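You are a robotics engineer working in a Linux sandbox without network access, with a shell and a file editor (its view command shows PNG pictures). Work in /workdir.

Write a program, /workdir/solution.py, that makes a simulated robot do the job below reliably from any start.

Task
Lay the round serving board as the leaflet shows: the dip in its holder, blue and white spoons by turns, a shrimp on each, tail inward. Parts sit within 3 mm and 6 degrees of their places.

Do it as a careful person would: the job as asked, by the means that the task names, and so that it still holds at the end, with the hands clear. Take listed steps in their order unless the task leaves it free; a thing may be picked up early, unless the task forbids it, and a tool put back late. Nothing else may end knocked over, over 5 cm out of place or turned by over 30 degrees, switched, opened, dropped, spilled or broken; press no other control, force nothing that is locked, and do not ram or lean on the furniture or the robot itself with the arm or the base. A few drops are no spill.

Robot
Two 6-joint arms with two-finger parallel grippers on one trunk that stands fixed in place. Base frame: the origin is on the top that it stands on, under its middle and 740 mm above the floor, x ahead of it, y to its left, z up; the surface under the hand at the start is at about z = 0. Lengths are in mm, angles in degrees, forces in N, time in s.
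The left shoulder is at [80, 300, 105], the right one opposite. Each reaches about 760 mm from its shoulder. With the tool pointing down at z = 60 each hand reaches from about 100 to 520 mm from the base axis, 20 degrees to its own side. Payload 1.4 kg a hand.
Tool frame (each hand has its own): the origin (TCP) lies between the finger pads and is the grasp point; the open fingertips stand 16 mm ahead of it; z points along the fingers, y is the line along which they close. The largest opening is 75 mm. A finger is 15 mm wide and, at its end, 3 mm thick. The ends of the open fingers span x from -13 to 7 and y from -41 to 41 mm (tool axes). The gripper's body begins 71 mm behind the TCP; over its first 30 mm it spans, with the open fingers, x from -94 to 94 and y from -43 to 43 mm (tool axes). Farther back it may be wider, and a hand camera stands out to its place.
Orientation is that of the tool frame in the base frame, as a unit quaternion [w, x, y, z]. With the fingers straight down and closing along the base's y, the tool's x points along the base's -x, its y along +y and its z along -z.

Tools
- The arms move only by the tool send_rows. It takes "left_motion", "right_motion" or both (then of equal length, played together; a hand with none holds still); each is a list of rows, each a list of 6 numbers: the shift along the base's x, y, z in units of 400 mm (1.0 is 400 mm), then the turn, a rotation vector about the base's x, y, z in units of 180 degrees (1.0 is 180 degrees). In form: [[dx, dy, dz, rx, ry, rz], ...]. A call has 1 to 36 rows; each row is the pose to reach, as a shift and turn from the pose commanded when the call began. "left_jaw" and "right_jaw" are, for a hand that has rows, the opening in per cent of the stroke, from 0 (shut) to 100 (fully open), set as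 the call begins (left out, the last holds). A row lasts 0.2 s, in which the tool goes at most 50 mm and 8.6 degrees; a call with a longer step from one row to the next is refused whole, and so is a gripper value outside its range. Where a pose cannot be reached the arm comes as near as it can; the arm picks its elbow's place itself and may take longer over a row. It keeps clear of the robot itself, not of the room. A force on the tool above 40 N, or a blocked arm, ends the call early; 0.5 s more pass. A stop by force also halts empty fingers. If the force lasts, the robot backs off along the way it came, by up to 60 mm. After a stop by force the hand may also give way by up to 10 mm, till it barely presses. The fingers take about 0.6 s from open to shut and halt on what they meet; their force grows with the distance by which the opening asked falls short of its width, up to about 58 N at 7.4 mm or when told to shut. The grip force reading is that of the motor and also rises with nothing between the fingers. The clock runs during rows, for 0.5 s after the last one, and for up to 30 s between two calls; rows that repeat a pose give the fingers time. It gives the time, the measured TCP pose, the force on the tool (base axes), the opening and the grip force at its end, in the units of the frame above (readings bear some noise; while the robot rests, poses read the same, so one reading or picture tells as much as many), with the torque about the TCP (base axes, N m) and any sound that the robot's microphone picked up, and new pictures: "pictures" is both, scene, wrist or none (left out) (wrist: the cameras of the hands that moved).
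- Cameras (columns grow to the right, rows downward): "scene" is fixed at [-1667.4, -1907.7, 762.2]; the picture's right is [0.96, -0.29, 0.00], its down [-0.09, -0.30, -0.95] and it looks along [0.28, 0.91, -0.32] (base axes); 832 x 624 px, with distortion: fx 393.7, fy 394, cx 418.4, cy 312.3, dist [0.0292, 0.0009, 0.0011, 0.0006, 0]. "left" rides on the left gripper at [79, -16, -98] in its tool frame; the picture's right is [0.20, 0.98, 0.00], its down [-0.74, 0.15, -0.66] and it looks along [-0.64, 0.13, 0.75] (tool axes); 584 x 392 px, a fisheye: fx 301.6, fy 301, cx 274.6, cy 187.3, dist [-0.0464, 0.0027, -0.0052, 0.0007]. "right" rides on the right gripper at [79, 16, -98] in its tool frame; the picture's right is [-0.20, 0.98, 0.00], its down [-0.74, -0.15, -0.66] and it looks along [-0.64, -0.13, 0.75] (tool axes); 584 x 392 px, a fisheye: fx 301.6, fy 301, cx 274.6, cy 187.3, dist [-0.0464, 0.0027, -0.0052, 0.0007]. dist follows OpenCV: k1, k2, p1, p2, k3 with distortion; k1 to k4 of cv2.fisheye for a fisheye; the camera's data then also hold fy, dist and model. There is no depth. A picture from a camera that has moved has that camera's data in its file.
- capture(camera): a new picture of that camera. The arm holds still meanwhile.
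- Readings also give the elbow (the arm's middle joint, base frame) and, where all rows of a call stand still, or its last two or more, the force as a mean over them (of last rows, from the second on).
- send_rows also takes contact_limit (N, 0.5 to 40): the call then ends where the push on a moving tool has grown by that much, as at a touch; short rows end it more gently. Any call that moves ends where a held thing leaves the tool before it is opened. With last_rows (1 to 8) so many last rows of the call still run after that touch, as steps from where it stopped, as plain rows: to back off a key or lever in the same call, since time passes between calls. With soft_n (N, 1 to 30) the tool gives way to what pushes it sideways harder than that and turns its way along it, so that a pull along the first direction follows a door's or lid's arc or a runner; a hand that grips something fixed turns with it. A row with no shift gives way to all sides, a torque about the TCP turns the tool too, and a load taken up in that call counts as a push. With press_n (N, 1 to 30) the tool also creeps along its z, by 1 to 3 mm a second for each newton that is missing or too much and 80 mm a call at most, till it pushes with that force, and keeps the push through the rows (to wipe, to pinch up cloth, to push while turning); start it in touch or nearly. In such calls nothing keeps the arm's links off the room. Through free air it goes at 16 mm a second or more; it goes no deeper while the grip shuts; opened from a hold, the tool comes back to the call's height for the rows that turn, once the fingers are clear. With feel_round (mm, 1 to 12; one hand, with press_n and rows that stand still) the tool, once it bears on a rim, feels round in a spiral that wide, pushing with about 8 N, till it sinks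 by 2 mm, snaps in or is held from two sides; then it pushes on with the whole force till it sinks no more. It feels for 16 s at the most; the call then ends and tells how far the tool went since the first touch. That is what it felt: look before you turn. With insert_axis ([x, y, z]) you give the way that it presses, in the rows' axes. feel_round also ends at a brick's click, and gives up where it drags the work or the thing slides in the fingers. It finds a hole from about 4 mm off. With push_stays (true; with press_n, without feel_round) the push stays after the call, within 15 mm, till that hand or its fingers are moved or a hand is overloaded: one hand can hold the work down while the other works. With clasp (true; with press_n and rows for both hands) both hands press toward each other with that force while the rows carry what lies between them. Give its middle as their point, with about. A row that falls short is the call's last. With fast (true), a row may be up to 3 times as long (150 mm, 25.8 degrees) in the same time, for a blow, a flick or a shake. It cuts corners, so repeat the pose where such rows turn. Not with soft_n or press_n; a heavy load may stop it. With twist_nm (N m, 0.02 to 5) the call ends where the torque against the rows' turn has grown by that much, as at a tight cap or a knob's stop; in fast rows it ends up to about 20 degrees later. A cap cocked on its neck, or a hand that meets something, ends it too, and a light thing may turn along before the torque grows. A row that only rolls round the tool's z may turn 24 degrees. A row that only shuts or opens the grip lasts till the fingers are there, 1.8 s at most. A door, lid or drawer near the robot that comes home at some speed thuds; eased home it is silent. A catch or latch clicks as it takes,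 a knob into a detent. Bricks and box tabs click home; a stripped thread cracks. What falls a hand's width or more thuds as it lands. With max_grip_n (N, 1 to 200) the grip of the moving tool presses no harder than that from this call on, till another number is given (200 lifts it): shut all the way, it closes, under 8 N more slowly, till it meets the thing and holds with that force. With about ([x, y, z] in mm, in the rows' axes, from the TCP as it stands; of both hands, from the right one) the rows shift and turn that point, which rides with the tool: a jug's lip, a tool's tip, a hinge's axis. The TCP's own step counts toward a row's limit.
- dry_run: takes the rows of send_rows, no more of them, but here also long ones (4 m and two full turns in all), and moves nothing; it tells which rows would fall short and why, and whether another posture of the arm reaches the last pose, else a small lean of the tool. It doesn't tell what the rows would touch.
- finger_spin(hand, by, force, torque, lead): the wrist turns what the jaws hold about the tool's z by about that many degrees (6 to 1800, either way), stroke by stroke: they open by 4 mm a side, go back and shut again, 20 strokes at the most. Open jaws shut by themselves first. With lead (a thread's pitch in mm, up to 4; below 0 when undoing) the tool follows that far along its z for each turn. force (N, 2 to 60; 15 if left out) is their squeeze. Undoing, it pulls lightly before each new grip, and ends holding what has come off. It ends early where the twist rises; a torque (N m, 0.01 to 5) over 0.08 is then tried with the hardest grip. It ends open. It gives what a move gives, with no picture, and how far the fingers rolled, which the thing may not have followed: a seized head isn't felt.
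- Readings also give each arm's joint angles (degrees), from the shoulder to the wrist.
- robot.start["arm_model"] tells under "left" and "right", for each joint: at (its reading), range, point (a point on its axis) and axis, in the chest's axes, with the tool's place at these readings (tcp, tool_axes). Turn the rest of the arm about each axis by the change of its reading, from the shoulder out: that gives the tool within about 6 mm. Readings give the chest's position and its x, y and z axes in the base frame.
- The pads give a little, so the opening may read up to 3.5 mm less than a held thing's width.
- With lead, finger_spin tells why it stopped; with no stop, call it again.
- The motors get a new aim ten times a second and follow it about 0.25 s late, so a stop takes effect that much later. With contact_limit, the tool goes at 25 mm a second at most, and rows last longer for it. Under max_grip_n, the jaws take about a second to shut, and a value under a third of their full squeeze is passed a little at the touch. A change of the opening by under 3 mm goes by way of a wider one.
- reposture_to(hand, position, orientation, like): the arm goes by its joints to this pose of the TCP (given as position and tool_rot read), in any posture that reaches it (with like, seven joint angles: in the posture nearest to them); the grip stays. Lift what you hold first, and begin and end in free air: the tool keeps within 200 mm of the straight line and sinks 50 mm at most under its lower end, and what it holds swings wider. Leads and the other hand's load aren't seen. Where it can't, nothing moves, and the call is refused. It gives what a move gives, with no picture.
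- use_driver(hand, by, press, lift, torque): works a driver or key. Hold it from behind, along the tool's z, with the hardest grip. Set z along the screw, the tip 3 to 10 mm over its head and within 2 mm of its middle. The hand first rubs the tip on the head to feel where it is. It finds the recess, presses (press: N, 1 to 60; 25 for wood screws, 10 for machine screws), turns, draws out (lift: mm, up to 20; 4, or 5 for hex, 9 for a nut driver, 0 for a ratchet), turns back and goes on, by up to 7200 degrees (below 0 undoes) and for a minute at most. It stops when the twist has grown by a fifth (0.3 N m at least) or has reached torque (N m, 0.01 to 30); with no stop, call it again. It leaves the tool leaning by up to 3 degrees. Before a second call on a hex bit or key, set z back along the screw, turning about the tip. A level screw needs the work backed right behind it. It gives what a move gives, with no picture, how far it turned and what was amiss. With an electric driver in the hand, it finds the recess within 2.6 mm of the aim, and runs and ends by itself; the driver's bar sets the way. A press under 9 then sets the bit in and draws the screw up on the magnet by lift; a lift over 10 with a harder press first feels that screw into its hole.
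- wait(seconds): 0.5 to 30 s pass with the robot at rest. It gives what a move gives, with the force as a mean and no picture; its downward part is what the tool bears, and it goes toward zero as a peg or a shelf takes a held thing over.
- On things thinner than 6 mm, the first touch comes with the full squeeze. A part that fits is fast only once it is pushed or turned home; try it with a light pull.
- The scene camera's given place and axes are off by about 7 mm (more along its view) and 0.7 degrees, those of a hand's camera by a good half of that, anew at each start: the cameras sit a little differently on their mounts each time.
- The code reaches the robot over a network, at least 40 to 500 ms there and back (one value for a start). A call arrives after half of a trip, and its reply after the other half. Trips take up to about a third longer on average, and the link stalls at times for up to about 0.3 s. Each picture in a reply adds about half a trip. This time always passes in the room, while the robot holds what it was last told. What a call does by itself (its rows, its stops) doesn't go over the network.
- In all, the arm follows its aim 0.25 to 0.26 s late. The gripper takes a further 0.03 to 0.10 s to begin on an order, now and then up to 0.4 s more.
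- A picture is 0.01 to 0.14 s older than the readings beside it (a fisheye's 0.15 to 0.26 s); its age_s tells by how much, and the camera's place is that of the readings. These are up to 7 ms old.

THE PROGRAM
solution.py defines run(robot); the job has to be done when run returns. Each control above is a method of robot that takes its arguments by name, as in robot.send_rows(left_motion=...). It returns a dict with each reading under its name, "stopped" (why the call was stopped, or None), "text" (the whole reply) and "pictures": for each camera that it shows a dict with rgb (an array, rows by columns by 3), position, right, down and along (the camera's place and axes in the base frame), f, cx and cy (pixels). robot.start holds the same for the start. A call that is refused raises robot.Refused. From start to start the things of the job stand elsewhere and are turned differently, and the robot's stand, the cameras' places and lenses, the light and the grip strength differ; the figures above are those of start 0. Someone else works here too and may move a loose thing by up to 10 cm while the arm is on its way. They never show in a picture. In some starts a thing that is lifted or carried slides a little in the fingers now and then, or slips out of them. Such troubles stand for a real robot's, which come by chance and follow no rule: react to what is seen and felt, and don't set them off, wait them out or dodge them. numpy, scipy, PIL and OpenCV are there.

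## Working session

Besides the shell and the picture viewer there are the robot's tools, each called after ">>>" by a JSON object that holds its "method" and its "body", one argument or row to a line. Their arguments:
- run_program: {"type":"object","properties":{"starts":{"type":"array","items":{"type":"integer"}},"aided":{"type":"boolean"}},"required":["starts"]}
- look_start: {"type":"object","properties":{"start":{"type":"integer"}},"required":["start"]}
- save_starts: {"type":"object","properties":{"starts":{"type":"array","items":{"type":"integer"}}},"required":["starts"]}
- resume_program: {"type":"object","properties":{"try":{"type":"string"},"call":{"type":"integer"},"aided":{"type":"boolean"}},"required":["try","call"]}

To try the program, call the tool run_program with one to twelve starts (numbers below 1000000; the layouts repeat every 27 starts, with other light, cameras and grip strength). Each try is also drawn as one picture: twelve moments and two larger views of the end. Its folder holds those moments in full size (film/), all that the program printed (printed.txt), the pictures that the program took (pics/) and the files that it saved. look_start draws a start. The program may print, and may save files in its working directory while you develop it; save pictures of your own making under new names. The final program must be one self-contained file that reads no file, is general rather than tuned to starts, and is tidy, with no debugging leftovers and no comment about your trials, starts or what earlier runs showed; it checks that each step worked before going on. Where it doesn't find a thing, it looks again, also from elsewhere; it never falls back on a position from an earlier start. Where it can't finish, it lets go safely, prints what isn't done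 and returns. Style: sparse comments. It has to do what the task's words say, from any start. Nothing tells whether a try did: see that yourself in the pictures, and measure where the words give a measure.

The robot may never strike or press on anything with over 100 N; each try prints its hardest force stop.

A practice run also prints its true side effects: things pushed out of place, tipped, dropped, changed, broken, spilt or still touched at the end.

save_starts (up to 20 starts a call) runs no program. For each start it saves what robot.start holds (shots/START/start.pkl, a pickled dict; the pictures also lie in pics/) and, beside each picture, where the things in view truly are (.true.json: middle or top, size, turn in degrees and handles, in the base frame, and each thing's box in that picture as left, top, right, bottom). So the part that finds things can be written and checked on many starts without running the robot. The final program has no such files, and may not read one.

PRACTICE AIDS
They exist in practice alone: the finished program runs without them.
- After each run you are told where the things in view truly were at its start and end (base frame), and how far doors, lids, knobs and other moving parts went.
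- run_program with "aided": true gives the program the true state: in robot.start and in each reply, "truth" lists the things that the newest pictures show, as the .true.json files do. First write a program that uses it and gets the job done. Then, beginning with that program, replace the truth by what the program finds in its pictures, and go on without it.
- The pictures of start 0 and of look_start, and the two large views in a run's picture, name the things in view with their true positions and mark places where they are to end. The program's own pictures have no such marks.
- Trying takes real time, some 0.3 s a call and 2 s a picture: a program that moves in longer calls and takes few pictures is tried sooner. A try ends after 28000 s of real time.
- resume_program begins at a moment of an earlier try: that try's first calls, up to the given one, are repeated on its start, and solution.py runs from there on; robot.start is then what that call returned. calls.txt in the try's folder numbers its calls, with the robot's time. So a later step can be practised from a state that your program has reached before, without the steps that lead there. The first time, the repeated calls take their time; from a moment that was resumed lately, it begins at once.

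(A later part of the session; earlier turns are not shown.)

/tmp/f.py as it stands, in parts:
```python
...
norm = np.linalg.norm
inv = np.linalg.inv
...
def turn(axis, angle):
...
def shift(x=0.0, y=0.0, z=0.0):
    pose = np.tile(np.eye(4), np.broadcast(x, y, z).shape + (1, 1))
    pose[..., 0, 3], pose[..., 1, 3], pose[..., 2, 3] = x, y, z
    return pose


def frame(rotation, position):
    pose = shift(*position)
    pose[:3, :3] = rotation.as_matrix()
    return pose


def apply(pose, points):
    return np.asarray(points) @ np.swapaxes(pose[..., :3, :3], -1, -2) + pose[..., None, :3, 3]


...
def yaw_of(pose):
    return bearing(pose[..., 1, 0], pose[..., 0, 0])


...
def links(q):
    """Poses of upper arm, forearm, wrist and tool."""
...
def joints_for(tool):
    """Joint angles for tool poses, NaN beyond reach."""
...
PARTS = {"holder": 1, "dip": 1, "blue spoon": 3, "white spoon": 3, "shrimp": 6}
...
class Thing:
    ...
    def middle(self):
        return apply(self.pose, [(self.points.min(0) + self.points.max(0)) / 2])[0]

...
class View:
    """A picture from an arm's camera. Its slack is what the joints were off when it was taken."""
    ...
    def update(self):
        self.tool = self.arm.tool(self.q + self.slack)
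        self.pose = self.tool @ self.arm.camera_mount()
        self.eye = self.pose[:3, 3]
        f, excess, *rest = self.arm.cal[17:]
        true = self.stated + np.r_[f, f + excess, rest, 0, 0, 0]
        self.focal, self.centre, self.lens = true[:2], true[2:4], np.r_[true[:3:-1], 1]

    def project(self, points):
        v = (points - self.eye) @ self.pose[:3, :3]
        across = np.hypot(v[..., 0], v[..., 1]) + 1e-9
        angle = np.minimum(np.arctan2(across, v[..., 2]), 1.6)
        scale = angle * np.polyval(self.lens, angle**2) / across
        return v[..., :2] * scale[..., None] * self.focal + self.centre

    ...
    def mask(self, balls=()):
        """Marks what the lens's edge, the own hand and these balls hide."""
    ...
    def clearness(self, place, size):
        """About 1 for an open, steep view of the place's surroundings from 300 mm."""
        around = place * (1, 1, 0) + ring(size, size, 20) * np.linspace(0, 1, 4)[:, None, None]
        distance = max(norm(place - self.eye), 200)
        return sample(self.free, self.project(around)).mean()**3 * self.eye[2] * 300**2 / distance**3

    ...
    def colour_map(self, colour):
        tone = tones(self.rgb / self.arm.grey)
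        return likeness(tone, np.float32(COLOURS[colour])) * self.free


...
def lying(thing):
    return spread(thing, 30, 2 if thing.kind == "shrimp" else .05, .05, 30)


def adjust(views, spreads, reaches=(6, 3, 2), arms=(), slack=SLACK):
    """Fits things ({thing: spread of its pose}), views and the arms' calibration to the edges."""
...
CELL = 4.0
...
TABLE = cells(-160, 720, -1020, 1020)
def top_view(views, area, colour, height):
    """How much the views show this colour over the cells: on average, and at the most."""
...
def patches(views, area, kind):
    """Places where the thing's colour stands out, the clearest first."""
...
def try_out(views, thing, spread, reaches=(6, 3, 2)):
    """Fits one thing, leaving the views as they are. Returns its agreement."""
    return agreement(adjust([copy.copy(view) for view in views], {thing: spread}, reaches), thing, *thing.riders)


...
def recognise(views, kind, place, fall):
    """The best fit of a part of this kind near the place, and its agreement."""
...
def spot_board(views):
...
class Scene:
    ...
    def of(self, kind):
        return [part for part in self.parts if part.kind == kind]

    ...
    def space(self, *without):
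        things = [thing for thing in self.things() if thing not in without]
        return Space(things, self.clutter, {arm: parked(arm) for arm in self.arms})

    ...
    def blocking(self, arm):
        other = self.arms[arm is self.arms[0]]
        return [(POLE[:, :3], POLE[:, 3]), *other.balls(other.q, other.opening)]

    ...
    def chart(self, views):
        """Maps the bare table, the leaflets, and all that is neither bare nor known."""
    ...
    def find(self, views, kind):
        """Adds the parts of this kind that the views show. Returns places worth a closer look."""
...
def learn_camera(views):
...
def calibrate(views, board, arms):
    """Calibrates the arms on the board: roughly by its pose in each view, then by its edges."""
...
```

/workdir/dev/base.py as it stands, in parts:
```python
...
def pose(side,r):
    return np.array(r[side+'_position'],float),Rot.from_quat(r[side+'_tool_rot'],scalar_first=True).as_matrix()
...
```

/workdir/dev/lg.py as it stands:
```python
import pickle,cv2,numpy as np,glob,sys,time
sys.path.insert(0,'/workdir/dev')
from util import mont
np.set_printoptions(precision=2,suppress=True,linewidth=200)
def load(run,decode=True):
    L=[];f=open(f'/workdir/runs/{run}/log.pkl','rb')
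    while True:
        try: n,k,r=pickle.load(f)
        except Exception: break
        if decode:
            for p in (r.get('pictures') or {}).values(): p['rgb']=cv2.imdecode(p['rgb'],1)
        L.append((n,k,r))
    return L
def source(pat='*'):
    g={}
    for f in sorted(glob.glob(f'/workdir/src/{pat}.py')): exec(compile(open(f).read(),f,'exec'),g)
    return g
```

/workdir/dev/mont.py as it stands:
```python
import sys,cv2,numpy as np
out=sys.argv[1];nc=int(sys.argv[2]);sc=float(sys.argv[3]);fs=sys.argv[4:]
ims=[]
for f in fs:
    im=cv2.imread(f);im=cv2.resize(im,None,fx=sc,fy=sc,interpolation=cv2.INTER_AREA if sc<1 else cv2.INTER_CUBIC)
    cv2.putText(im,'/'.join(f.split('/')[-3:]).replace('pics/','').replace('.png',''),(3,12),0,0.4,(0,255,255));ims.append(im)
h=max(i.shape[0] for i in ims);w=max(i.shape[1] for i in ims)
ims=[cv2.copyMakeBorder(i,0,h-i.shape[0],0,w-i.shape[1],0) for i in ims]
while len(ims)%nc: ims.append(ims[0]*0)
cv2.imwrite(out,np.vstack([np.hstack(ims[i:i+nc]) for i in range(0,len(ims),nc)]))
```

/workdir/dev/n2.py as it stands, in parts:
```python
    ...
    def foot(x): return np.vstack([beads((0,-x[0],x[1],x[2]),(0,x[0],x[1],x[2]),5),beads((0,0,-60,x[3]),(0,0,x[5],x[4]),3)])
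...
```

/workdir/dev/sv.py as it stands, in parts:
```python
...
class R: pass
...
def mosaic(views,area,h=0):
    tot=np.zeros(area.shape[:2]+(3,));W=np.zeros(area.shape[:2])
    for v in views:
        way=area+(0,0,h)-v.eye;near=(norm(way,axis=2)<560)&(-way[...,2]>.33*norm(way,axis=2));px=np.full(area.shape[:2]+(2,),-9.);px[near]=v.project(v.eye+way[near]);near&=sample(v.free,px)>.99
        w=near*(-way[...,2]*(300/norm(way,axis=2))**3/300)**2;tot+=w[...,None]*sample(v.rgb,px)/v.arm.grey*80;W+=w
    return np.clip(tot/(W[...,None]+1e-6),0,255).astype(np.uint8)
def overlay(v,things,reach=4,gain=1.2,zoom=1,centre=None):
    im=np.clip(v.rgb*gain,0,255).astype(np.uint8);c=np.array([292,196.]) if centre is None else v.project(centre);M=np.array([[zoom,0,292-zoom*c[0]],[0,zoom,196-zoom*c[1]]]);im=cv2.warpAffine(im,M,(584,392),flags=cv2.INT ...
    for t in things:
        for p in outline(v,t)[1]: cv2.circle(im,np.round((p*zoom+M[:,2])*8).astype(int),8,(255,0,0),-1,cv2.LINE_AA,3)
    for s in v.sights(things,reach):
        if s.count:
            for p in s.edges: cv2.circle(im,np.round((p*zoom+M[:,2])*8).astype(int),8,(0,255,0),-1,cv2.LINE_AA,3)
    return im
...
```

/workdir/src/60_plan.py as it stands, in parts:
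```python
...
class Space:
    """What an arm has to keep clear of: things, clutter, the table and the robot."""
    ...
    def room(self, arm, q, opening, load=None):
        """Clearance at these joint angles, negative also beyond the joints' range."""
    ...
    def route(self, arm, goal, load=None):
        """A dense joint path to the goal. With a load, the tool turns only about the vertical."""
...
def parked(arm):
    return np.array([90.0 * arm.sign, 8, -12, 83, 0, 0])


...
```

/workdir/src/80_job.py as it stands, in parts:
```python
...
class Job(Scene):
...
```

```bash
cd /workdir; cat dev/sv.py dev/base.py dev/notes.py; cat dev/ed.py; cat dev/ev.py
```

```text
"""scene of a logged run, with its saved calibration"""
from lg import *
G=source('[1-8]0*');globals().update(G);G['note']=lambda *a:0
class R: pass
def views_of(run,last=9999,first=0):
    L=load(run,False)[:last+1];r=R();r.start=L[0][2];r.Refused=Exception;S=Job(r);V={}
    for a,(c,m,g) in zip(S.arms,pickle.load(open(f'/workdir/runs/{run}/cal.pkl','rb'))): a.cal,a.mount,a.grey=c,m,g
    for i,(n,k,rep) in enumerate(L[1:],1):
        for a in S.arms:
            if a.side+'_motion' in k:
                P=links(a.aim)[3];rows=joints_for(np.array([nudge(P,np.array(x)*np.repeat([400,180],3)) for x in k[a.side+'_motion']]))
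                a.read(rep,() if rep['stopped'] else rows);a.aim=a.q.copy() if rep['stopped'] else rows[-1]
        for a in S.arms:
            p=(rep.get('pictures') or {}).get(a.side)
            if p is not None and i>=first:
                v=View(a,{**p,'rgb':cv2.imdecode(p['rgb'],1)});v.mask(S.blocking(a));v.truth=rep.get('truth');v.i=i;V[i if i not in V else -i]=v
    return S,V,L
def survey_end(run): return int(next(l for l in open(f"/workdir/runs/{run}/notes.txt") if "survey" in l)[1:].split()[0])
def mosaic(views,area,h=0):
    tot=np.zeros(area.shape[:2]+(3,));W=np.zeros(area.shape[:2])
    for v in views:
        way=area+(0,0,h)-v.eye;near=(norm(way,axis=2)<560)&(-way[...,2]>.33*norm(way,axis=2));px=np.full(area.shape[:2]+(2,),-9.);px[near]=v.project(v.eye+way[near]);near&=sample(v.free,px)>.99
        w=near*(-way[...,2]*(300/norm(way,axis=2))**3/300)**2;tot+=w[...,None]*sample(v.rgb,px)/v.arm.grey*80;W+=w
    return np.clip(tot/(W[...,None]+1e-6),0,255).astype(np.uint8)
def overlay(v,things,reach=4,gain=1.2,zoom=1,centre=None):
    im=np.clip(v.rgb*gain,0,255).astype(np.uint8);c=np.array([292,196.]) if centre is None else v.project(centre);M=np.array([[zoom,0,292-zoom*c[0]],[0,zoom,196-zoom*c[1]]]);im=cv2.warpAffine(im,M,(584,392),flags=cv2.INTER_CUBIC)
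    for t in things:
        for p in outline(v,t)[1]: cv2.circle(im,np.round((p*zoom+M[:,2])*8).astype(int),8,(255,0,0),-1,cv2.LINE_AA,3)
    for s in v.sights(things,reach):
        if s.count:
            for p in s.edges: cv2.circle(im,np.round((p*zoom+M[:,2])*8).astype(int),8,(0,255,0),-1,cv2.LINE_AA,3)
    return im
KIND={'board':'board','blue tasting':'blue spoon','white tasting':'white spoon','shrimp':'shrimp','holder':'holder','dip cup':'dip'}
def kind_of(t): return next((v for k,v in KIND.items() if k in t['name']),None)
def true_thing(t):
    k=kind_of(t);z=t['foot_top_z'][0]+REST_HEIGHT.get(k,0)
    return Thing(k,shift(*t['centre'][:2],z)@turn(2,t['yaw'])@shift({'shrimp':14.5,'blue spoon':-25.5,'white spoon':-25.5}.get(k,0)))
def gauge_of(run,L):
    """true frame -> my frame, from the survey's notes"""
    import re
    T=[true_thing(t) for n,k,r in L[:survey_end(run)] for t in r['truth'] if kind_of(t)];A=[];B=[]
    for l in open(f'/workdir/runs/{run}/notes.txt'):
        m=re.match(r'\[\d+ \d+s\]    ([a-z ]+) \[([^\]]*)\]',l)
        if m:
            p=np.array(m[2].split(),float)[:2];c=[t.pose[:2,3] for t in T if t.kind==m[1]]
            if c: A.append(min(c,key=lambda x:norm(x-p)));B.append(p)
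    M=cv2.estimateAffinePartial2D(np.array(A),np.array(B),ransacReprojThreshold=4)[0];c=np.mean(A,0)
    return shift(*(M@np.r_[c,1]))@turn(2,bearing(M[1,0],M[0,0]))@shift(*-c)
def nearest_true(v,kind,W):
    T=[true_thing(t) for t in v.truth if kind_of(t)==kind]
    for t in T: t.pose=W@t.pose
    return min(T,key=lambda t:norm(t.pose[:3,3]-v.tool[:3,3]))
import numpy as np, cv2, pickle, time
from scipy.spatial.transform import Rotation as Rot
np.set_printoptions(precision=2,suppress=True,linewidth=200)
rad,deg=np.radians,np.degrees
def rx(a): c,s=np.cos(a),np.sin(a);return np.array([[1,0,0],[0,c,-s],[0,s,c]])
def ry(a): c,s=np.cos(a),np.sin(a);return np.array([[c,0,s],[0,1,0],[-s,0,c]])
def rz(a): c,s=np.cos(a),np.sin(a);return np.array([[c,-s,0],[s,c,0],[0,0,1]])
BASE={'left':np.array([60,300,105.]),'right':np.array([60,-300,105.])}
FL=np.array([[0,0,1],[0,1,0],[-1,0,0.]])
DOWN=np.diag([-1,1,-1.])
LO=rad([-148,-88,-88,-88,-88,-118]);HI=rad([148,118,85,88,88,118])
def fk(side,a):
    R=rz(a[0]);p=BASE[side]+R@[20,0,0]
    R=R@ry(a[1]);p=p+R@[0,0,264]
    R=R@ry(a[2]);p=p+R@[245,0,60]
    R=R@ry(a[3]);p=p+R@[74,0,0]
    R=R@rz(a[4])@rx(a[5]);p=p+R@[166.3,0,-44]
    return p,R@FL
def ik(side,p,R):
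    w=p-R@[44,0,166.3]-BASE[side]
    a0=np.arctan2(w[1],w[0]);M=rz(-a0)@R@FL.T
    a4=np.arcsin(M[1,0]);pit=np.arctan2(-M[2,0],M[0,0]);a5=np.arctan2(-M[1,2],M[1,1])
    r=np.hypot(w[0],w[1])-20-74*np.cos(pit);z=w[2]+74*np.sin(pit)
    L=np.hypot(245,60);d=np.hypot(r,z)
    if d>264+L: return None
    a1=np.arctan2(r,z)-np.arccos((264**2+d*d-L*L)/(2*264*d))
    a2=np.arccos((d*d-264**2-L*L)/(2*264*L))-np.arctan2(245,60)
    return np.array([a0,a1,a2,pit-a1-a2,a4,a5])
def joints(side,r):
    q=np.array(r[side+'_joint angles'],float);s=-1 if side=='left' else 1
    return rad([s*q[0],q[1],q[3]-90,q[4],s*(90-q[5]),s*q[6]])
def pose(side,r):
    return np.array(r[side+'_position'],float),Rot.from_quat(r[side+'_tool_rot'],scalar_first=True).as_matrix()
class Arm:
    def __init__(s,robot,side):
        s.robot,s.side=robot,side;s.r=robot.start
        s.p,s.R=pose(side,s.r)
    def rows(s,poses,**kw):
        rows=[list((p-s.p)/400)+list(Rot.from_matrix(R@s.R.T).as_rotvec()/np.pi) for p,R in poses]
        if 'jaw' in kw: kw[s.side+'_jaw']=kw.pop('jaw')
        s.r=s.robot.send_rows(**{s.side+'_motion':[[float(x) for x in r] for r in rows]},**kw)
        s.p,s.R=poses[-1]
        if s.r['stopped']: print('STOP',s.r['text'])
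        return s.r
    def goj(s,a,hold=0,**kw):
        a0=ik(s.side,s.p,s.R)
        for n in range(1,200):
            P=[fk(s.side,a0+(a-a0)*i/n) for i in range(n+1)]
            if all(np.linalg.norm(P[i+1][0]-P[i][0])<40 and Rot.from_matrix(P[i+1][1]@P[i][1].T).magnitude()<rad(8) for i in range(n)):break
        P=P[1:]+[P[-1]]*hold
        while len(P)>36: s.rows(P[:30]);P=P[30:]
        return s.rows(P,**kw)
    def go(s,p,R,**kw):
        a=ik(s.side,np.array(p,float),R);assert a is not None and (a>LO).all() and (a<HI).all(),deg(a)
        return s.goj(a,**kw)
    def line(s,p,R=None,step=20,hold=0,**kw):
        R=s.R if R is None else R;p=np.array(p,float)
        v=Rot.from_matrix(R@s.R.T).as_rotvec()
        n=int(max(1,np.ceil(np.linalg.norm(p-s.p)/step),np.ceil(deg(np.linalg.norm(v))/8)))
        P=[(s.p+(p-s.p)*i/n,Rot.from_rotvec(v*i/n).as_matrix()@s.R) for i in range(1,n+1)]
        return s.rows(P+[P[-1]]*hold,**kw)
class Cam:
    def __init__(s,pic,p=None,R=None):
        s.f=np.array([pic['f'],pic['fy']]);s.c=np.array([pic['cx'],pic['cy']]);s.k=np.array(pic['dist'])
        s.p=np.array(pic['position'],float) if p is None else p
        s.R=np.stack([pic['right'],pic['down'],pic['along']],1) if R is None else R
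    def dist(s,t): t2=t*t;k=s.k;return t*(1+t2*(k[0]+t2*(k[1]+t2*(k[2]+t2*k[3]))))
    def proj(s,X):
        v=(np.asarray(X,float)-s.p)@s.R;r=np.hypot(v[...,0],v[...,1])+1e-12
        return v[...,:2]*(s.dist(np.minimum(np.arctan2(r,v[...,2]),1.6))/r)[...,None]*s.f+s.c
    def ray(s,uv):
        m=(np.asarray(uv,float)-s.c)/s.f;d=np.hypot(m[...,0],m[...,1])+1e-12;t=d.copy()
        for _ in range(12): t=t+d-s.dist(t)
        return np.concatenate([m*(np.sin(t)/d)[...,None],np.cos(t)[...,None]],-1)@s.R.T
    def hit(s,uv,z):
        v=s.ray(uv);return s.p+v*((z-s.p[2])/v[...,2])[...,None]


np.set_printoptions(precision=1, suppress=True, linewidth=200)
_KIND={'board':'board','blue tasting':'blue spoon','white tasting':'white spoon','shrimp':'shrimp','holder':'holder','dip cup':'dip'}
_NF=None
def say(*a):
    global _NF
    _NF=_NF or open('notes.txt','w')
    print('[%d %.0fs]'%(_R.n,_R.last.get('time_s',0)),*[round(float(x),2) if isinstance(x,(float,np.floating)) else x for x in a],file=_NF,flush=True)
def versus(t,T=None):
    T=[x for x in (T or _R.last.get('truth') or []) if any(k in x['name'] and v==t.kind for k,v in _KIND.items())]
    if not T: return ''
    x=min(T,key=lambda x:norm(np.array(x['centre'])-t.middle))
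    return 'est-true %s yaw %.1f tilt %.1f/%s z %s'%((t.middle-x['centre'])@turn(2,yaw_of(t.pose))[:3,:3],0 if t.kind in ROUND else wrap(yaw_of(t.pose)-x['yaw'],60 if t.kind=='board' else 360),tilt_of(t.pose),x['tilt'],x['foot_top_z'])
def relative(t,b):
    T=_R.last.get('truth') or [];B=[x for x in _R.seen if 'board' in x['name']][-1]
    T=[x for x in T if any(k in x['name'] and v==t.kind for k,v in _KIND.items())]
    if not T: return ''
    dy=wrap(yaw_of(b.pose)-B['yaw'],60);m=apply(level(b.pose,0)@inv(b.pose),[t.pose[:3,3]+t.pose[:3,:3]@_OFF[t.kind]])[0]-b.pose[:3,3]*(1,1,0)+np.array(B['centre'])*(1,1,0)
    x=min(T,key=lambda x:norm(x['centre']-m))
    return '| err %s yaw %.1f true tilt %s z %s'%(m-x['centre'],0 if t.kind in ROUND else wrap(yaw_of(t.pose)-x['yaw']-dy),x['tilt'],x['foot_top_z'])
_OFF={'holder':(0,0,14),'dip':(0,0,20.5),'blue spoon':(25.5,0,17),'white spoon':(25.5,0,17),'shrimp':(-13.5,0,.5)}
def note(what,*a):
    if what=='survey':
        s,views=a;say('survey',len(views),'views',[(l.pose[:2,3],round(float(l.score),2)) for l in s.leaflets])
        for arm in s.arms: say(arm.side,arm.cal)
        for t in [s.board]+s.parts: say('  ',t.kind,t.pose[:3,3],yaw_of(t.pose),versus(t,_R.seen))
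        _pk.dump([(x.cal,x.mount,x.grey) for x in s.arms],open('cal.pkl','wb'))
    elif what=='step':
        with open('steps.pkl','ab') as f: _pk.dump((_R.n,)+a,f)
    else: say(what,*[versus(x) if isinstance(x,Thing) else relative(*x) if isinstance(x,tuple) else x for x in a])
import glob
def path(p): return glob.glob(f'/workdir/src/{p}*.py')[0] if isinstance(p,int) else p
def sub(p,a,b):
    p=path(p);s=open(p).read();assert s.count(a)==1,(p,a,s.count(a));open(p,'w').write(s.replace(a,b))
def span(p,a,b,new):
    p=path(p);s=open(p).read();assert s.count(a)==1,(p,a,s.count(a));i=s.index(a);j=s.index(b,i) if b else len(s);open(p,'w').write(s[:i]+new+s[j:])
"""end state against the places: ev.py RUN... (aided logs) or ev.py - (compact text on stdin)"""
import sys,re,numpy as np
def wrap(a,p=360): return (a+p/2)%p-p/2
def grade(name,T):
    B=[t for t in T if t[0]=='B'][0];c=np.array(B[1:3]);out=[];worst=[0,0];seats={}
    for k,x,y,z,yaw,*tilt in T:
        p=np.array([x,y])-c
        if k=='B' or np.hypot(*p)>140: continue
        if k in 'hd': d=np.hypot(*p);a=0;dz=z-{'h':31,'d':49}[k];s=0
        else:
            s=round((np.degrees(np.arctan2(p[1],p[0]))-B[4])/60)%6;h=np.radians(B[4]+60*s);r=84.5 if k=='s' else 123.5
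            d=np.hypot(*(p-r*np.array([np.cos(h),np.sin(h)])));a=wrap(yaw-B[4]-60*s);dz=z-(41 if k=='s' else 34)
        a=np.hypot(a,tilt[0] if tilt else 0);d=np.hypot(d,dz);seats.setdefault(k,[]).append(s)
        worst=[max(worst[0],d),max(worst[1],a)];out.append('%s%d:%.1f/%.0f'%(k,s,d,a))
    alt=len({(s+(k=='w'))%2 for k in 'bw' for s in seats.get(k,[])})==1
    print(name,'n=%d'%len(out),'alt' if alt else 'NOT-ALT','worst %.1f mm %.0f deg'%tuple(worst),'|',*sorted(out))
if sys.argv[1]=='-':
    for l in sys.stdin:
        if ':' in l:
            n,r=l.split(':');grade(n,[(e.split()[0],*map(float,e.split()[1:])) for e in r.split(';')])
else:
    from lg import load
    K={'board':'B','blue tasting':'b','white tasting':'w','shrimp':'s','holder':'h','dip cup':'d'}
    for run in sys.argv[1:]:
        run=run.rstrip('/').split('/')[-1];L=[r for n,k,r in load(run,False) if r.get('pictures')][-4:];T=[]
        for r in L[::-1]:
            for t in r.get('truth') or []:
                k=next((v for w,v in K.items() if w in t['name']),None)
                if k and not any(e[0]==k and np.hypot(e[1]-t['centre'][0],e[2]-t['centre'][1])<10 for e in T): T.append((k,*t['centre'],t['yaw'],t['tilt']))
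        grade(run,T)
```

```bash
cd /workdir/dev; cat > rj.py <<'E'
"""views of a run of a final build, from the pictures' json"""
from sv import *
import json,glob,sys
def jviews(run,last=15):
    n=run.split('start')[1]
    r=R();r.start=pickle.load(open(f'/workdir/shots/{n}/start.pkl','rb'));r.Refused=Exception;S=Job(r)
    def cam(j): return frame(Rotation.from_matrix(np.stack([j['right'],j['down'],j['along']],1)),j['position'])
    mount={a.side:inv(a.foot@links(a.q)[3])@cam(r.start['pictures'][a.side]) for a in S.arms}
    V=[]
    for f in sorted(glob.glob(f'/workdir/runs/{run}/pics/*.json')):
        k,side=f.split('/')[-1][:-5].split('_');k=int(k)
        if k==0 or k>last: continue
        j=json.load(open(f));a=S.arms[side=='right'];a.q=joints_for(inv(a.foot)@cam(j)@inv(mount[side]))
        v=View(a,{**j,'rgb':cv2.imread(f[:-5]+'.png')[...,::-1]});v.i=k;V.append(v)
    for a in S.arms: learn_camera([v for v in V[:22] if v.arm is a])
    for i,v in enumerate(V):
        o=S.arms[v.arm is S.arms[0]];o.q=v.q if i<22 else parked(o)
        v.update();v.mask(S.blocking(v.arm))
    return S,V
def draw(S,views):
    m=mosaic(views,TABLE).copy()
    def px(p): return tuple(int(x) for x in np.round((p-TABLE[0,0])/CELL)[1::-1])
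    for p in S.clutter: m[px(p)[::-1]]=(255,0,0)
    for l in S.leaflets: cv2.polylines(m,[np.array([px(p) for p in apply(l.pose,np.array([(0,-220,0),(190,-220,0),(190,220,0),(0,220,0.)]))])],True,(0,255,0))
    return m[::-1,::-1,::-1]
if __name__=='__main__':
    out=[]
    for run in sys.argv[1:]:
        S,V=jviews(run);S.chart(V[:22]);print(run,len(V),[(l.pose[:2,3],round(yaw_of(l.pose)),round(float(l.score),2)) for l in S.leaflets],flush=True)
        out.append(draw(S,V[:22]))
    out+=[out[0]*0]*(-len(out)%3)
    cv2.imwrite('/tmp/m.png',np.vstack([np.hstack(out[i:i+3]) for i in range(0,len(out),3)]))
E
time python rj.py $(cd ../runs; ls -d 040_*)
```

```text
040_start2000 20 [(array([ 500., -368.]), -5, 0.88), (array([436., 616.]), -2, 0.77)]
040_start2002 22 [(array([432., 584.]), -3, 0.83), (array([ 444., -372.]), 1, 0.78)]
040_start2003 20 [(array([536., 256.]), 0, 1.03)]
040_start2005 22 [(array([ 520., -424.]), 4, 0.83), (array([468., 628.]), -2, 0.44)]
040_start2007 22 [(array([512., -72.]), -5, 0.94)]
040_start2009 22 [(array([ 488., -372.]), 0, 1.0), (array([448., 628.]), -2, 0.92)]
040_start2011 22 [(array([464., 148.]), -6, 0.94)]
040_start2012 22 [(array([ 512., -292.]), 0, 1.08), (array([432., 720.]), 0, 0.95)]
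040_start2013 22 [(array([ 504., -312.]), -4, 1.01), (array([444., 644.]), 0, 0.89)]
040_start2015 22 [(array([484., -76.]), -2, 1.0)]
040_start2018 20 [(array([524., 284.]), 4, 0.92)]
040_start2022 20 [(array([520., 240.]), -7, 0.75)]
real	0m27.486s
user	0m28.801s
sys	0m0.930s
```

View /tmp/m.png

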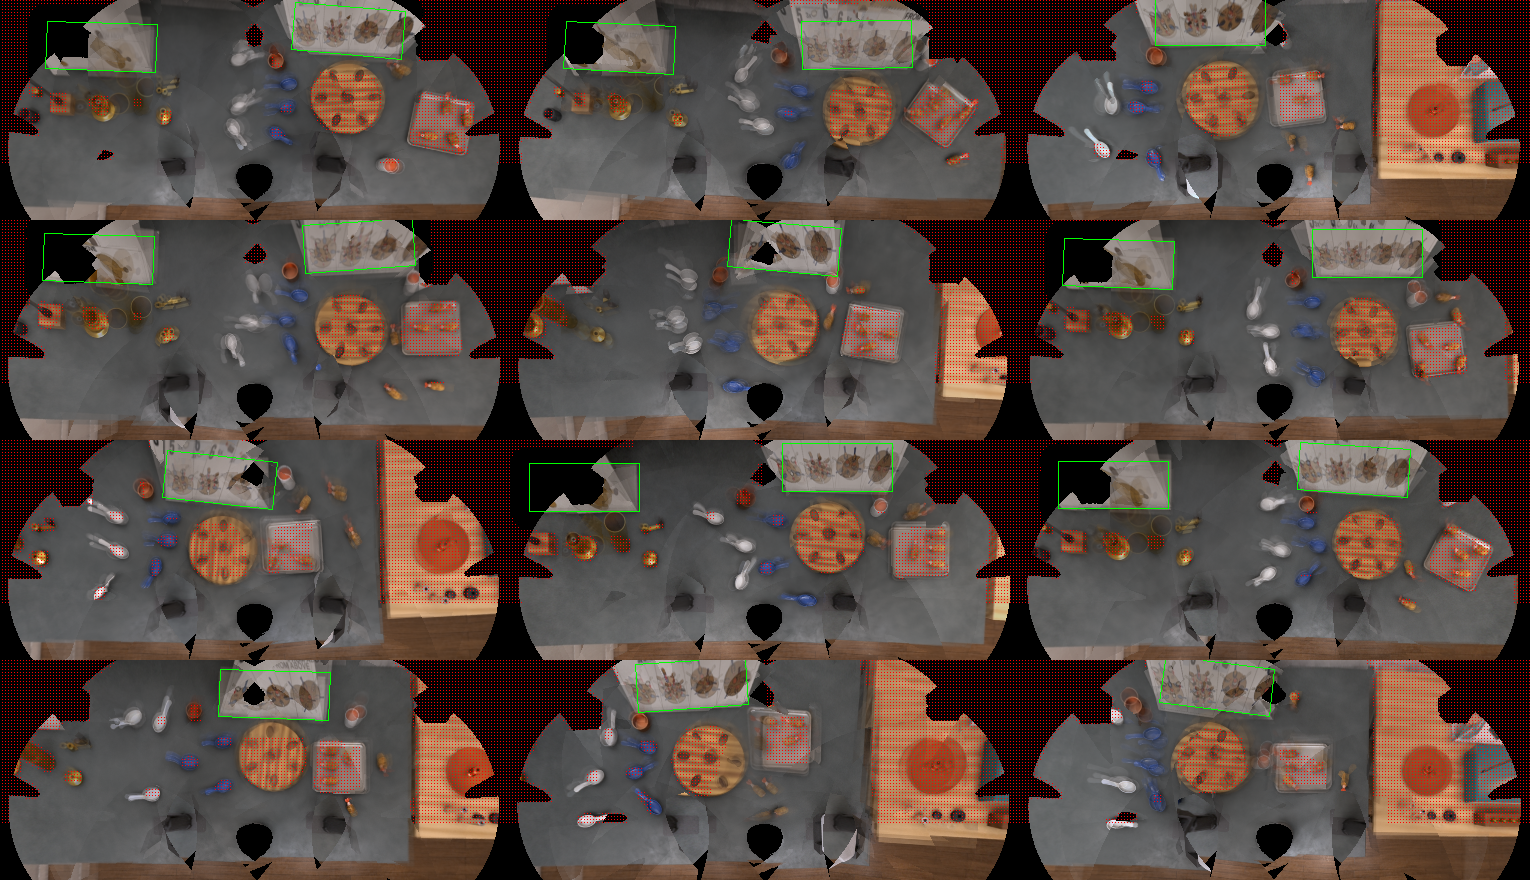

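```bash
cd /workdir/dev; cat > rk.py <<'E'
from rj import *
def upto(run,last):
    S,V=jviews(run,last);S.chart(V[:22]);S.board=Thing('board',spot_board(V[:22]))
    print(len(V),calibrate(V,S.board,S.arms))
    for _ in range(2):
        for kind in PARTS: S.find(V,kind)
        adjust(V,{t:lying(t) for t in [S.board,*S.parts]},arms=S.arms)
    S.chart(V);print([(l.pose[:2,3],round(yaw_of(l.pose)),round(float(l.score),2)) for l in S.leaflets]);print([(p.kind,p.middle.round()) for p in S.parts])
    return S,V
if __name__=='__main__':
    S,V=upto('040_start2005',59)
    w=top_view(V,TABLE,'white',0)[0]
    g=lambda a:np.repeat((a[::-1,::-1,None]*255).astype(np.uint8),3,2)
    cv2.imwrite('/tmp/m.png',cv2.resize(np.vstack([draw(S,V),g(w),g(S.bare)]),None,fx=1.6,fy=1.6))
    a=S.arms[0];S2,V2=jviews('040_start2005',93);a.aim=V2[-1].q
    path=S.space().route(a,parked(a));print(a.aim,np.allclose(path,np.linspace(a.aim,parked(a),len(path))))
    S.leaflets.append(Thing('leaflet',shift(468,628)@turn(2,-2)));print(S.space().room(a,path,75).round())
E
time python rk.py
```

```text
38 0.9808389318185078
[(array([ 508., -420.]), 2, 1.11), (array([424., 628.]), 1, 0.91)]
[('holder', array([ 480., -143.,   14.])), ('dip', array([ 452., -617.,   21.])), ('blue spoon', array([ 399., -148.,   17.])), ('blue spoon', array([ 179., -153.,   17.])), ('blue spoon', array([ 297., -100.,   17.])), ('white spoon', array([284.,  44.,  17.])), ('white spoon', array([182., 120.,  17.])), ('white spoon', array([421.,  -3.,  17.])), ('shrimp', array([  46., -535.,   15.])), ('shrimp', array([ 287., -644.,   18.])), ('shrimp', array([  67., -692.,   15.])), ('shrimp', array([ 259., -551.,   14.]))]
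[-28.85  38.97 -43.04  65.79  -0.03 -79.59] False
[38. 38. 38. 38. 38. 38. 38. 38. 38. 38. 38. 38. 38. 38. 38. 38. 38. 38. 38. 38. 38. 32. 36. 38. 37. 38. 38. 38. 38. 38. 38. 38. 38. 38. 38. 38. 38. 38. 38. 38. 38. 38. 38. 38. 38. 38. 38. 38. 38.
 38. 38. 38. 38. 38. 38. 38.]
real	0m38.365s
user	0m40.625s
sys	0m0.758s
```

View /tmp/m.png

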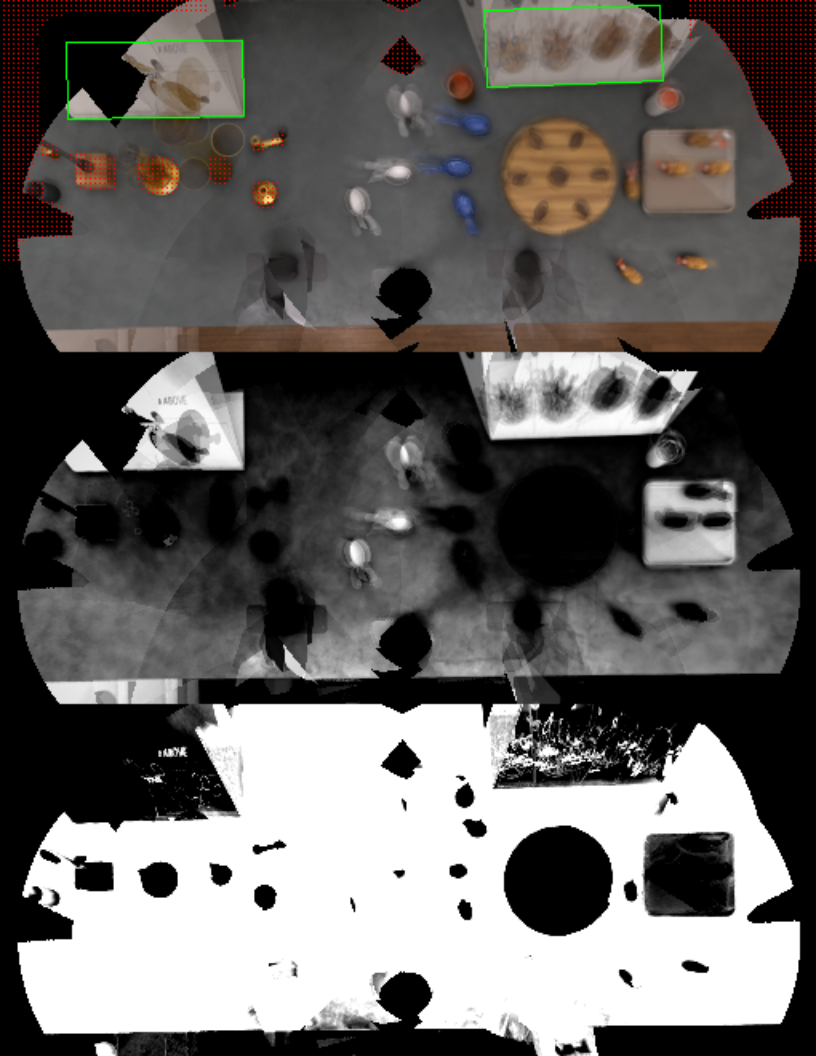

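```bash
cd /workdir/dev; cat > rl.py <<'E'
from rj import *
G['note']=lambda *a:print(*a)
S,A=jviews('040_start2005',93);V=A[:38];S.chart(V[:22]);S.board=Thing('board',spot_board(V[:22]))
calibrate(V,S.board,S.arms)
for _ in range(2):
    for kind in PARTS: S.find(V,kind)
    adjust(V,{t:lying(t) for t in [S.board,*S.parts]},arms=S.arms)
S.chart(V);L0=S.leaflets
print('patches',patches(V,TABLE,'shrimp')[:,:2].tolist())
for v in A[38:]: v.update()
a=S.arms[0];qs=[parked(a)]+[v.q for v in A[-4:]]+[parked(a)]
def trips():
  for q0,q1 in zip(qs,qs[1:]):
    a.aim=q0;path=S.space().route(a,q1)
    print(q0.round(),q1.round(),len(path),Space(L0,np.zeros((1,3)),{a:parked(a)}).room(a,path,75).min())
trips()
for n in range(40,len(A)+1,2):
    print(n,S.find(A[:n],'shrimp'))
adjust(A,{t:lying(t) for t in [S.board,*S.parts]},(3,2),S.arms);S.chart(A)
print([(l.pose[:2,3],round(yaw_of(l.pose)),round(float(l.score),2)) for l in S.leaflets]);print([(p.kind,p.middle.round()) for p in S.of('shrimp')])
trips()
cv2.imwrite('/tmp/m.png',cv2.resize(draw(S,A),None,fx=2,fy=2))
pickle.dump([(x.cal,x.mount,x.grey) for x in S.arms],open('/tmp/cal2005.pkl','wb'))
E
time python rl.py; python mont.py /tmp/m2.png 3 0.8 ../runs/040_start2005/pics/{062_right,065_right,631_right,633_right,635_right,637_right}.png; sed -n 540,669p ../src/80_job.py
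```

```text
  found holder [ 488. -140.    0.] [0.89] <Thing object at 0x7fed24037dd0>
  found dip [ 452. -620.    0.] [0.76] <Thing object at 0x7fed24036650>
  found blue spoon [ 396. -176.    0.] [0.84] <Thing object at 0x7fed3e4cc050>
  found blue spoon [ 204. -140.    0.] [0.91] <Thing object at 0x7fed3e4cc9d0>
  found blue spoon [ 296. -128.    0.] [0.87] <Thing object at 0x7fed262d40d0>
  found white spoon [288.  16.   0.] [0.94] <Thing object at 0x7fed262d41d0>
  found white spoon [208. 128.   0.] [0.92] <Thing object at 0x7fed24036ed0>
  found white spoon [448.   8.   0.] [0.8] <Thing object at 0x7fed23fcccd0>
  found shrimp [  36. -544.    0.] [0.85] <Thing object at 0x7fed3e4cc950>
  found shrimp [ 284. -664.    0.] [0.79] <Thing object at 0x7fed23fcc750>
  found shrimp [  64. -712.    0.] [0.74] <Thing object at 0x7fed23fccad0>
  found shrimp [ 240. -548.    0.] [0.87] <Thing object at 0x7fed23fcced0>
patches [[36.0, -544.0], [284.0, -664.0], [64.0, -712.0], [224.0, 364.0], [236.0, 340.0], [364.0, -716.0], [288.0, -764.0], [344.0, 372.0], [240.0, -548.0], [244.0, 616.0], [292.0, 468.0], [296.0, 588.0], [324.0, 872.0], [456.0, 532.0], [296.0, 632.0], [460.0, -152.0], [348.0, 312.0], [268.0, 728.0], [372.0, -448.0], [364.0, -288.0], [392.0, -404.0], [316.0, 516.0], [396.0, -368.0], [332.0, -484.0], [300.0, -496.0], [300.0, -252.0], [260.0, 788.0], [152.0, -980.0], [408.0, 580.0], [192.0, -464.0], [204.0, -268.0], [232.0, -256.0], [92.0, -980.0], [48.0, -980.0], [264.0, -244.0], [-92.0, -924.0], [292.0, -404.0], [260.0, -496.0], [176.0, -296.0], [196.0, -360.0], [156.0, -340.0]]
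[ 90.   8. -12.  83.   0.   0.] [-67.  13.   8.  69. -34. -38.] 56 38.0
[-67.  13.   8.  69. -34. -38.] [-133.  -15.   29.   73.   21.   81.] 56 25.536634848367186
[-133.  -15.   29.   73.   21.   81.] [-48.  36. -26.  63.  24.  87.] 56 38.0
[-48.  36. -26.  63.  24.  87.] [-29.  39. -43.  66.  -0. -80.] 40 38.0
[-29.  39. -43.  66.  -0. -80.] [ 90.   8. -12.  83.   0.   0.] 56 32.02862889883128
  found shrimp [ 360. -712.    0.] [0.87] <Thing object at 0x7fed240370d0>
40 []
42 []
44 []
46 []
48 []
50 []
[(array([ 508., -420.]), 1, 1.1), (array([424., 628.]), 1, 0.9)]
[('shrimp', array([  46., -535.,   15.])), ('shrimp', array([ 287., -643.,   18.])), ('shrimp', array([  67., -692.,   15.])), ('shrimp', array([ 259., -551.,   14.])), ('shrimp', array([ 360., -720.,   17.]))]
[ 90.   8. -12.  83.   0.   0.] [-67.  13.   8.  69. -34. -38.] 40 38.0
[-67.  13.   8.  69. -34. -38.] [-133.  -15.   29.   73.   21.   81.] 56 24.113172367975174
[-133.  -15.   29.   73.   21.   81.] [-48.  36. -26.  63.  24.  87.] 56 25.665243731167074
[-48.  36. -26.  63.  24.  87.] [-29.  39. -43.  66.  -0. -80.] 40 38.0
[-29.  39. -43.  66.  -0. -80.] [ 90.   8. -12.  83.   0.   0.] 56 32.019101377205594
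    def fault(self, part):
        """How badly a seated part lies; over 1, it is laid anew."""
        goal, centre = self.goal(part.kind, part.seat), inv(part.pose) @ np.r_[part.middle, 1]
        miss = miss_of(part.kind, goal @ shift(centre[0]), part.pose @ shift(centre[0]))
        if part.kind in ROUND:
            return norm(miss[:2]) / 4
        laden = "spoon" in part.kind and len(self.beneath(part.pose)) > 1
        return max(norm(miss[:2]) / (2.6 if laden else 2.2), abs(miss[5]) / 4.2)

    def inspect(self):
        """Looks at the board from several sides. Parts that sit badly count as loose again."""
        board, home = self.board, self.board.pose
        arm = min(self.arms, key=lambda arm: apart(arm.foot, home) - 120 * (arm is self.arm))
        views = self.look_at(arm, board.middle, 230, 4)
        score = try_out(views, board, lying(board), (8, 4, 2))
        note('inspect board', score, between(home, board.pose))
        if score < .5:
            return self.follow_board(views)
        if abs(between(home, board.pose)[5]) < 1.2:
            # Covered hollows tell little of how the board is turned.
            board.move(shift(*board.pose[:2, 3]) @ turn(2, yaw_of(home)))
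        for part in board.riders:
            if sum(view.clearness(part.middle, 40) for view in views) < .6:
                views += self.look_at(self.nearest(part.middle), part.middle, 210, 2)
        still, reaches = np.r_[NEAR_BOARD[:5], .15], (8, 5, 3, 2)
        seated = adjust(views, {board: still} | {part: spread(part, 3, .3, .5, 5) for part in board.riders}, reaches)
        twin = copy.deepcopy(board)
        free = adjust(views, {twin: still} | {part: spread(part, 3, 3, 6, 5) for part in twin.riders}, reaches)
        grades = [(part, agreement(seated, part), agreement(free, other), inv(twin.pose) @ other.pose)
                  for part, other in zip(board.riders, twin.riders)]
        board.move(level(board.pose, 0))
        self.in_doubt = False
        for part, score, free_score, free_pose in sorted(grades, key=lambda grade: grade[0].pose[2, 3]):
            height = seat_pose(part.kind, part.seat)[2, 3]
            part.pose = level(part.pose, height)
            fault = self.fault(part)
            askew = tilt_of(free_pose) > 5 or free_pose[2, 3] > height + 2.5
            if askew and free_score > score + (-.02 if part.kind == "shrimp" else .08):
                part.pose, fault = board.pose @ free_pose, max(1.4, tilt_of(free_pose) / 6)
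            note('inspect', part.kind, part.seat, score, free_score, 'free', free_pose[2, 3] - height, tilt_of(free_pose), 'fault', fault, -miss_of(part.kind, inv(self.goal(part.kind, part.seat)) @ part.pose, np.eye(4))[[0, 1, 5]], (part, board))
            bearer = self.bearer(self.parts, part.pose)
            if max(score, free_score) < (.6 if part.kind == "shrimp" else .45):
                self.forget(part)
            elif bearer and bearer.seat is None:
                # It rides along when its bearer is laid anew, and is judged after that.
                part.pose = self.goal(part.kind, part.seat)
            elif fault > 1 + .15 * self.redone.count((part.kind, part.seat)):
                self.redone.append((part.kind, part.seat))
                self.unseat(part)

    def back_off(self):
        for arm in self.arms:
            if arm.tool()[2, 3] < 100:
                with contextlib.suppress(*self.mishaps):
                    if self.load is None and arm.opening < 15:
                        arm.set_jaws(30)
                    lift(arm)

    def due(self):
        return next((kind for kind in PARTS if self.vacant(kind)), None)

    def ready_for(self, kind):
        return kind == self.due() and not self.cramped()

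    def step(self):
        kind, self.posture = self.due(), None
        if self.load is not None:
            self.check_grip()
            self.deliver()
            self.in_doubt |= self.due() != kind
        elif self.in_doubt:
            self.inspect()
        elif self.missed:
            self.search(*self.missed.pop(), [])
        elif self.in_the_way:
            part = self.in_the_way.pop()
            if part in self.parts:
                seat = min(self.vacant(part.kind), key=lambda seat: apart(self.goal(part.kind, seat), part.pose))
                self.tackle(part, seat)
        elif self.cramped():
            self.draws += 1
            self.make_room()
        elif self.loose(kind):
            if kind == "blue spoon" and not any("spoon" in part.kind for part in self.board.riders):
                self.choose_colours()
            self.tackle(*self.plan(kind))
        else:
            self.search(kind, self.board.middle, [])
            if not self.loose(kind):
                self.patience -= 6
                raise Astray(f"a {kind} is not to be seen")

    def work(self):
        self.survey()
        # What the spoons' handles would overhang, or the board be drawn against, is moved aside first.
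        self.in_the_way = [part for part in self.parts
                           if self.off_board(part) < 45 and (part.kind == "shrimp" or self.cramped())]
        while self.patience > 0 and (self.in_doubt or self.due()):
            self.patience -= .1
            try:
                self.step()
            except self.mishaps as trouble:
                note('TROUBLE', repr(trouble))
                self.patience -= 1
                if self.posture is not None and not isinstance(trouble, Astray):
                    self.arm.snags.append(self.posture)
                self.back_off()

    def finish(self):
        if self.load is not None:
            with contextlib.suppress(*self.mishaps):
                self.put_back()
        self.back_off()
        with contextlib.suppress(*self.mishaps):
            self.travel(self.arm, parked(self.arm), opening=STROKE)
        for kind in PARTS:
            if self.vacant(kind):
                print(f"Not done: {len(self.vacant(kind))} x {kind} not in place.")
        if self.in_doubt:
            print("Not done: the last check of the board.")


def run(robot):
    job = Job(robot)
    try:
        job.work()
    except job.mishaps as trouble:
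        print(f"Stopped: {trouble}.")
    finally:
        job.finish()
real	2m1.179s
user	2m4.639s
sys	0m0.807s
```

View /tmp/m2.png

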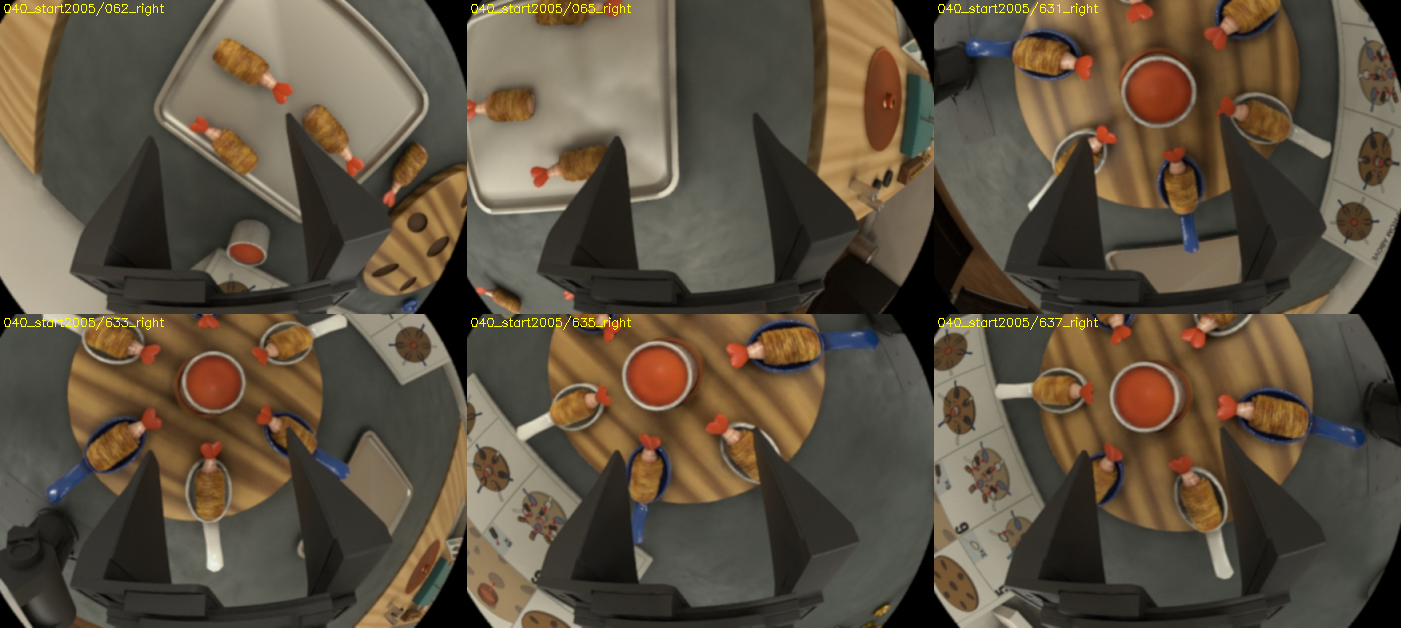

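```bash
cd /workdir/dev; cat > rm.py <<'E'
from rj import *
S,A=jviews('040_start2005',93)
for a,(c,m,g) in zip(S.arms,pickle.load(open('/tmp/cal2005.pkl','rb'))): a.cal,a.mount,a.grey=c,m,g
for v in A: v.update()
L=Thing('leaflet',shift(424,628)@turn(2,1));P=apply(L.pose,L.points);out=[]
E=np.vstack([np.linspace(P[i],P[j],60) for i,j in ((0,1),(0,2),(0,4),(1,5),(4,5))])
for v in [v for v in A if v.arm.side=='left' and v.i in (12,15,84,93,37,35)]:
    im=np.clip(v.rgb*1.3,0,255).astype(np.uint8)[...,::-1].copy()
    for p in v.project(E): cv2.circle(im,np.round(p).astype(int),1,(0,255,0),-1)
    cv2.putText(im,str(v.i),(5,15),0,.5,(0,255,255));out.append(im)
cv2.imwrite('/tmp/m.png',np.vstack([np.hstack(out[:3]),np.hstack(out[3:6])]))
pl=patches(A,TABLE,'shrimp');print(pl[:14,:2].tolist())
for p in pl:
    if norm(p[:2]-(284,-750))<50:
        t,s=recognise(A,'shrimp',p,0);print(p,s,t and (t.middle,yaw_of(t.pose)),[(v.i,round(v.clearness(p,32),2)) for v in sorted(A,key=lambda v:-v.clearness(p,32))[:6]])
v=[v for v in A if v.i==62][0];w=[v for v in A if v.i==65][0]
t=Thing('shrimp',shift(286,-755,17.5)@turn(2,-87));print(try_out([v,w],t,lying(t)),t.middle)
g=lambda a:np.repeat((a[...,None]*255).astype(np.uint8),3,2)
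cv2.imwrite('/tmp/m2.png',np.hstack([overlay(v,[t],zoom=3,centre=t.middle)[...,::-1],g(v.colour_map('crust')),g(v.colour_map('flesh'))]))
E
time python rm.py
```

```text
[[64.0, -708.0], [288.0, -660.0], [360.0, -712.0], [228.0, 364.0], [36.0, -544.0], [236.0, 340.0], [344.0, 368.0], [240.0, -552.0], [244.0, 616.0], [292.0, 464.0], [296.0, 588.0], [324.0, 868.0], [456.0, 532.0], [296.0, 632.0]]
[ 288. -760.    0.] 0 None [(65, np.float64(1.95)), (62, np.float64(1.72)), (6, np.float64(0.35)), (78, np.float64(0.31)), (8, np.float64(0.19)), (4, np.float64(0.17))]
0.4434249278785289 [ 285.9  -739.7    18.11]
real	0m3.751s
user	0m3.778s
sys	0m0.311s
```

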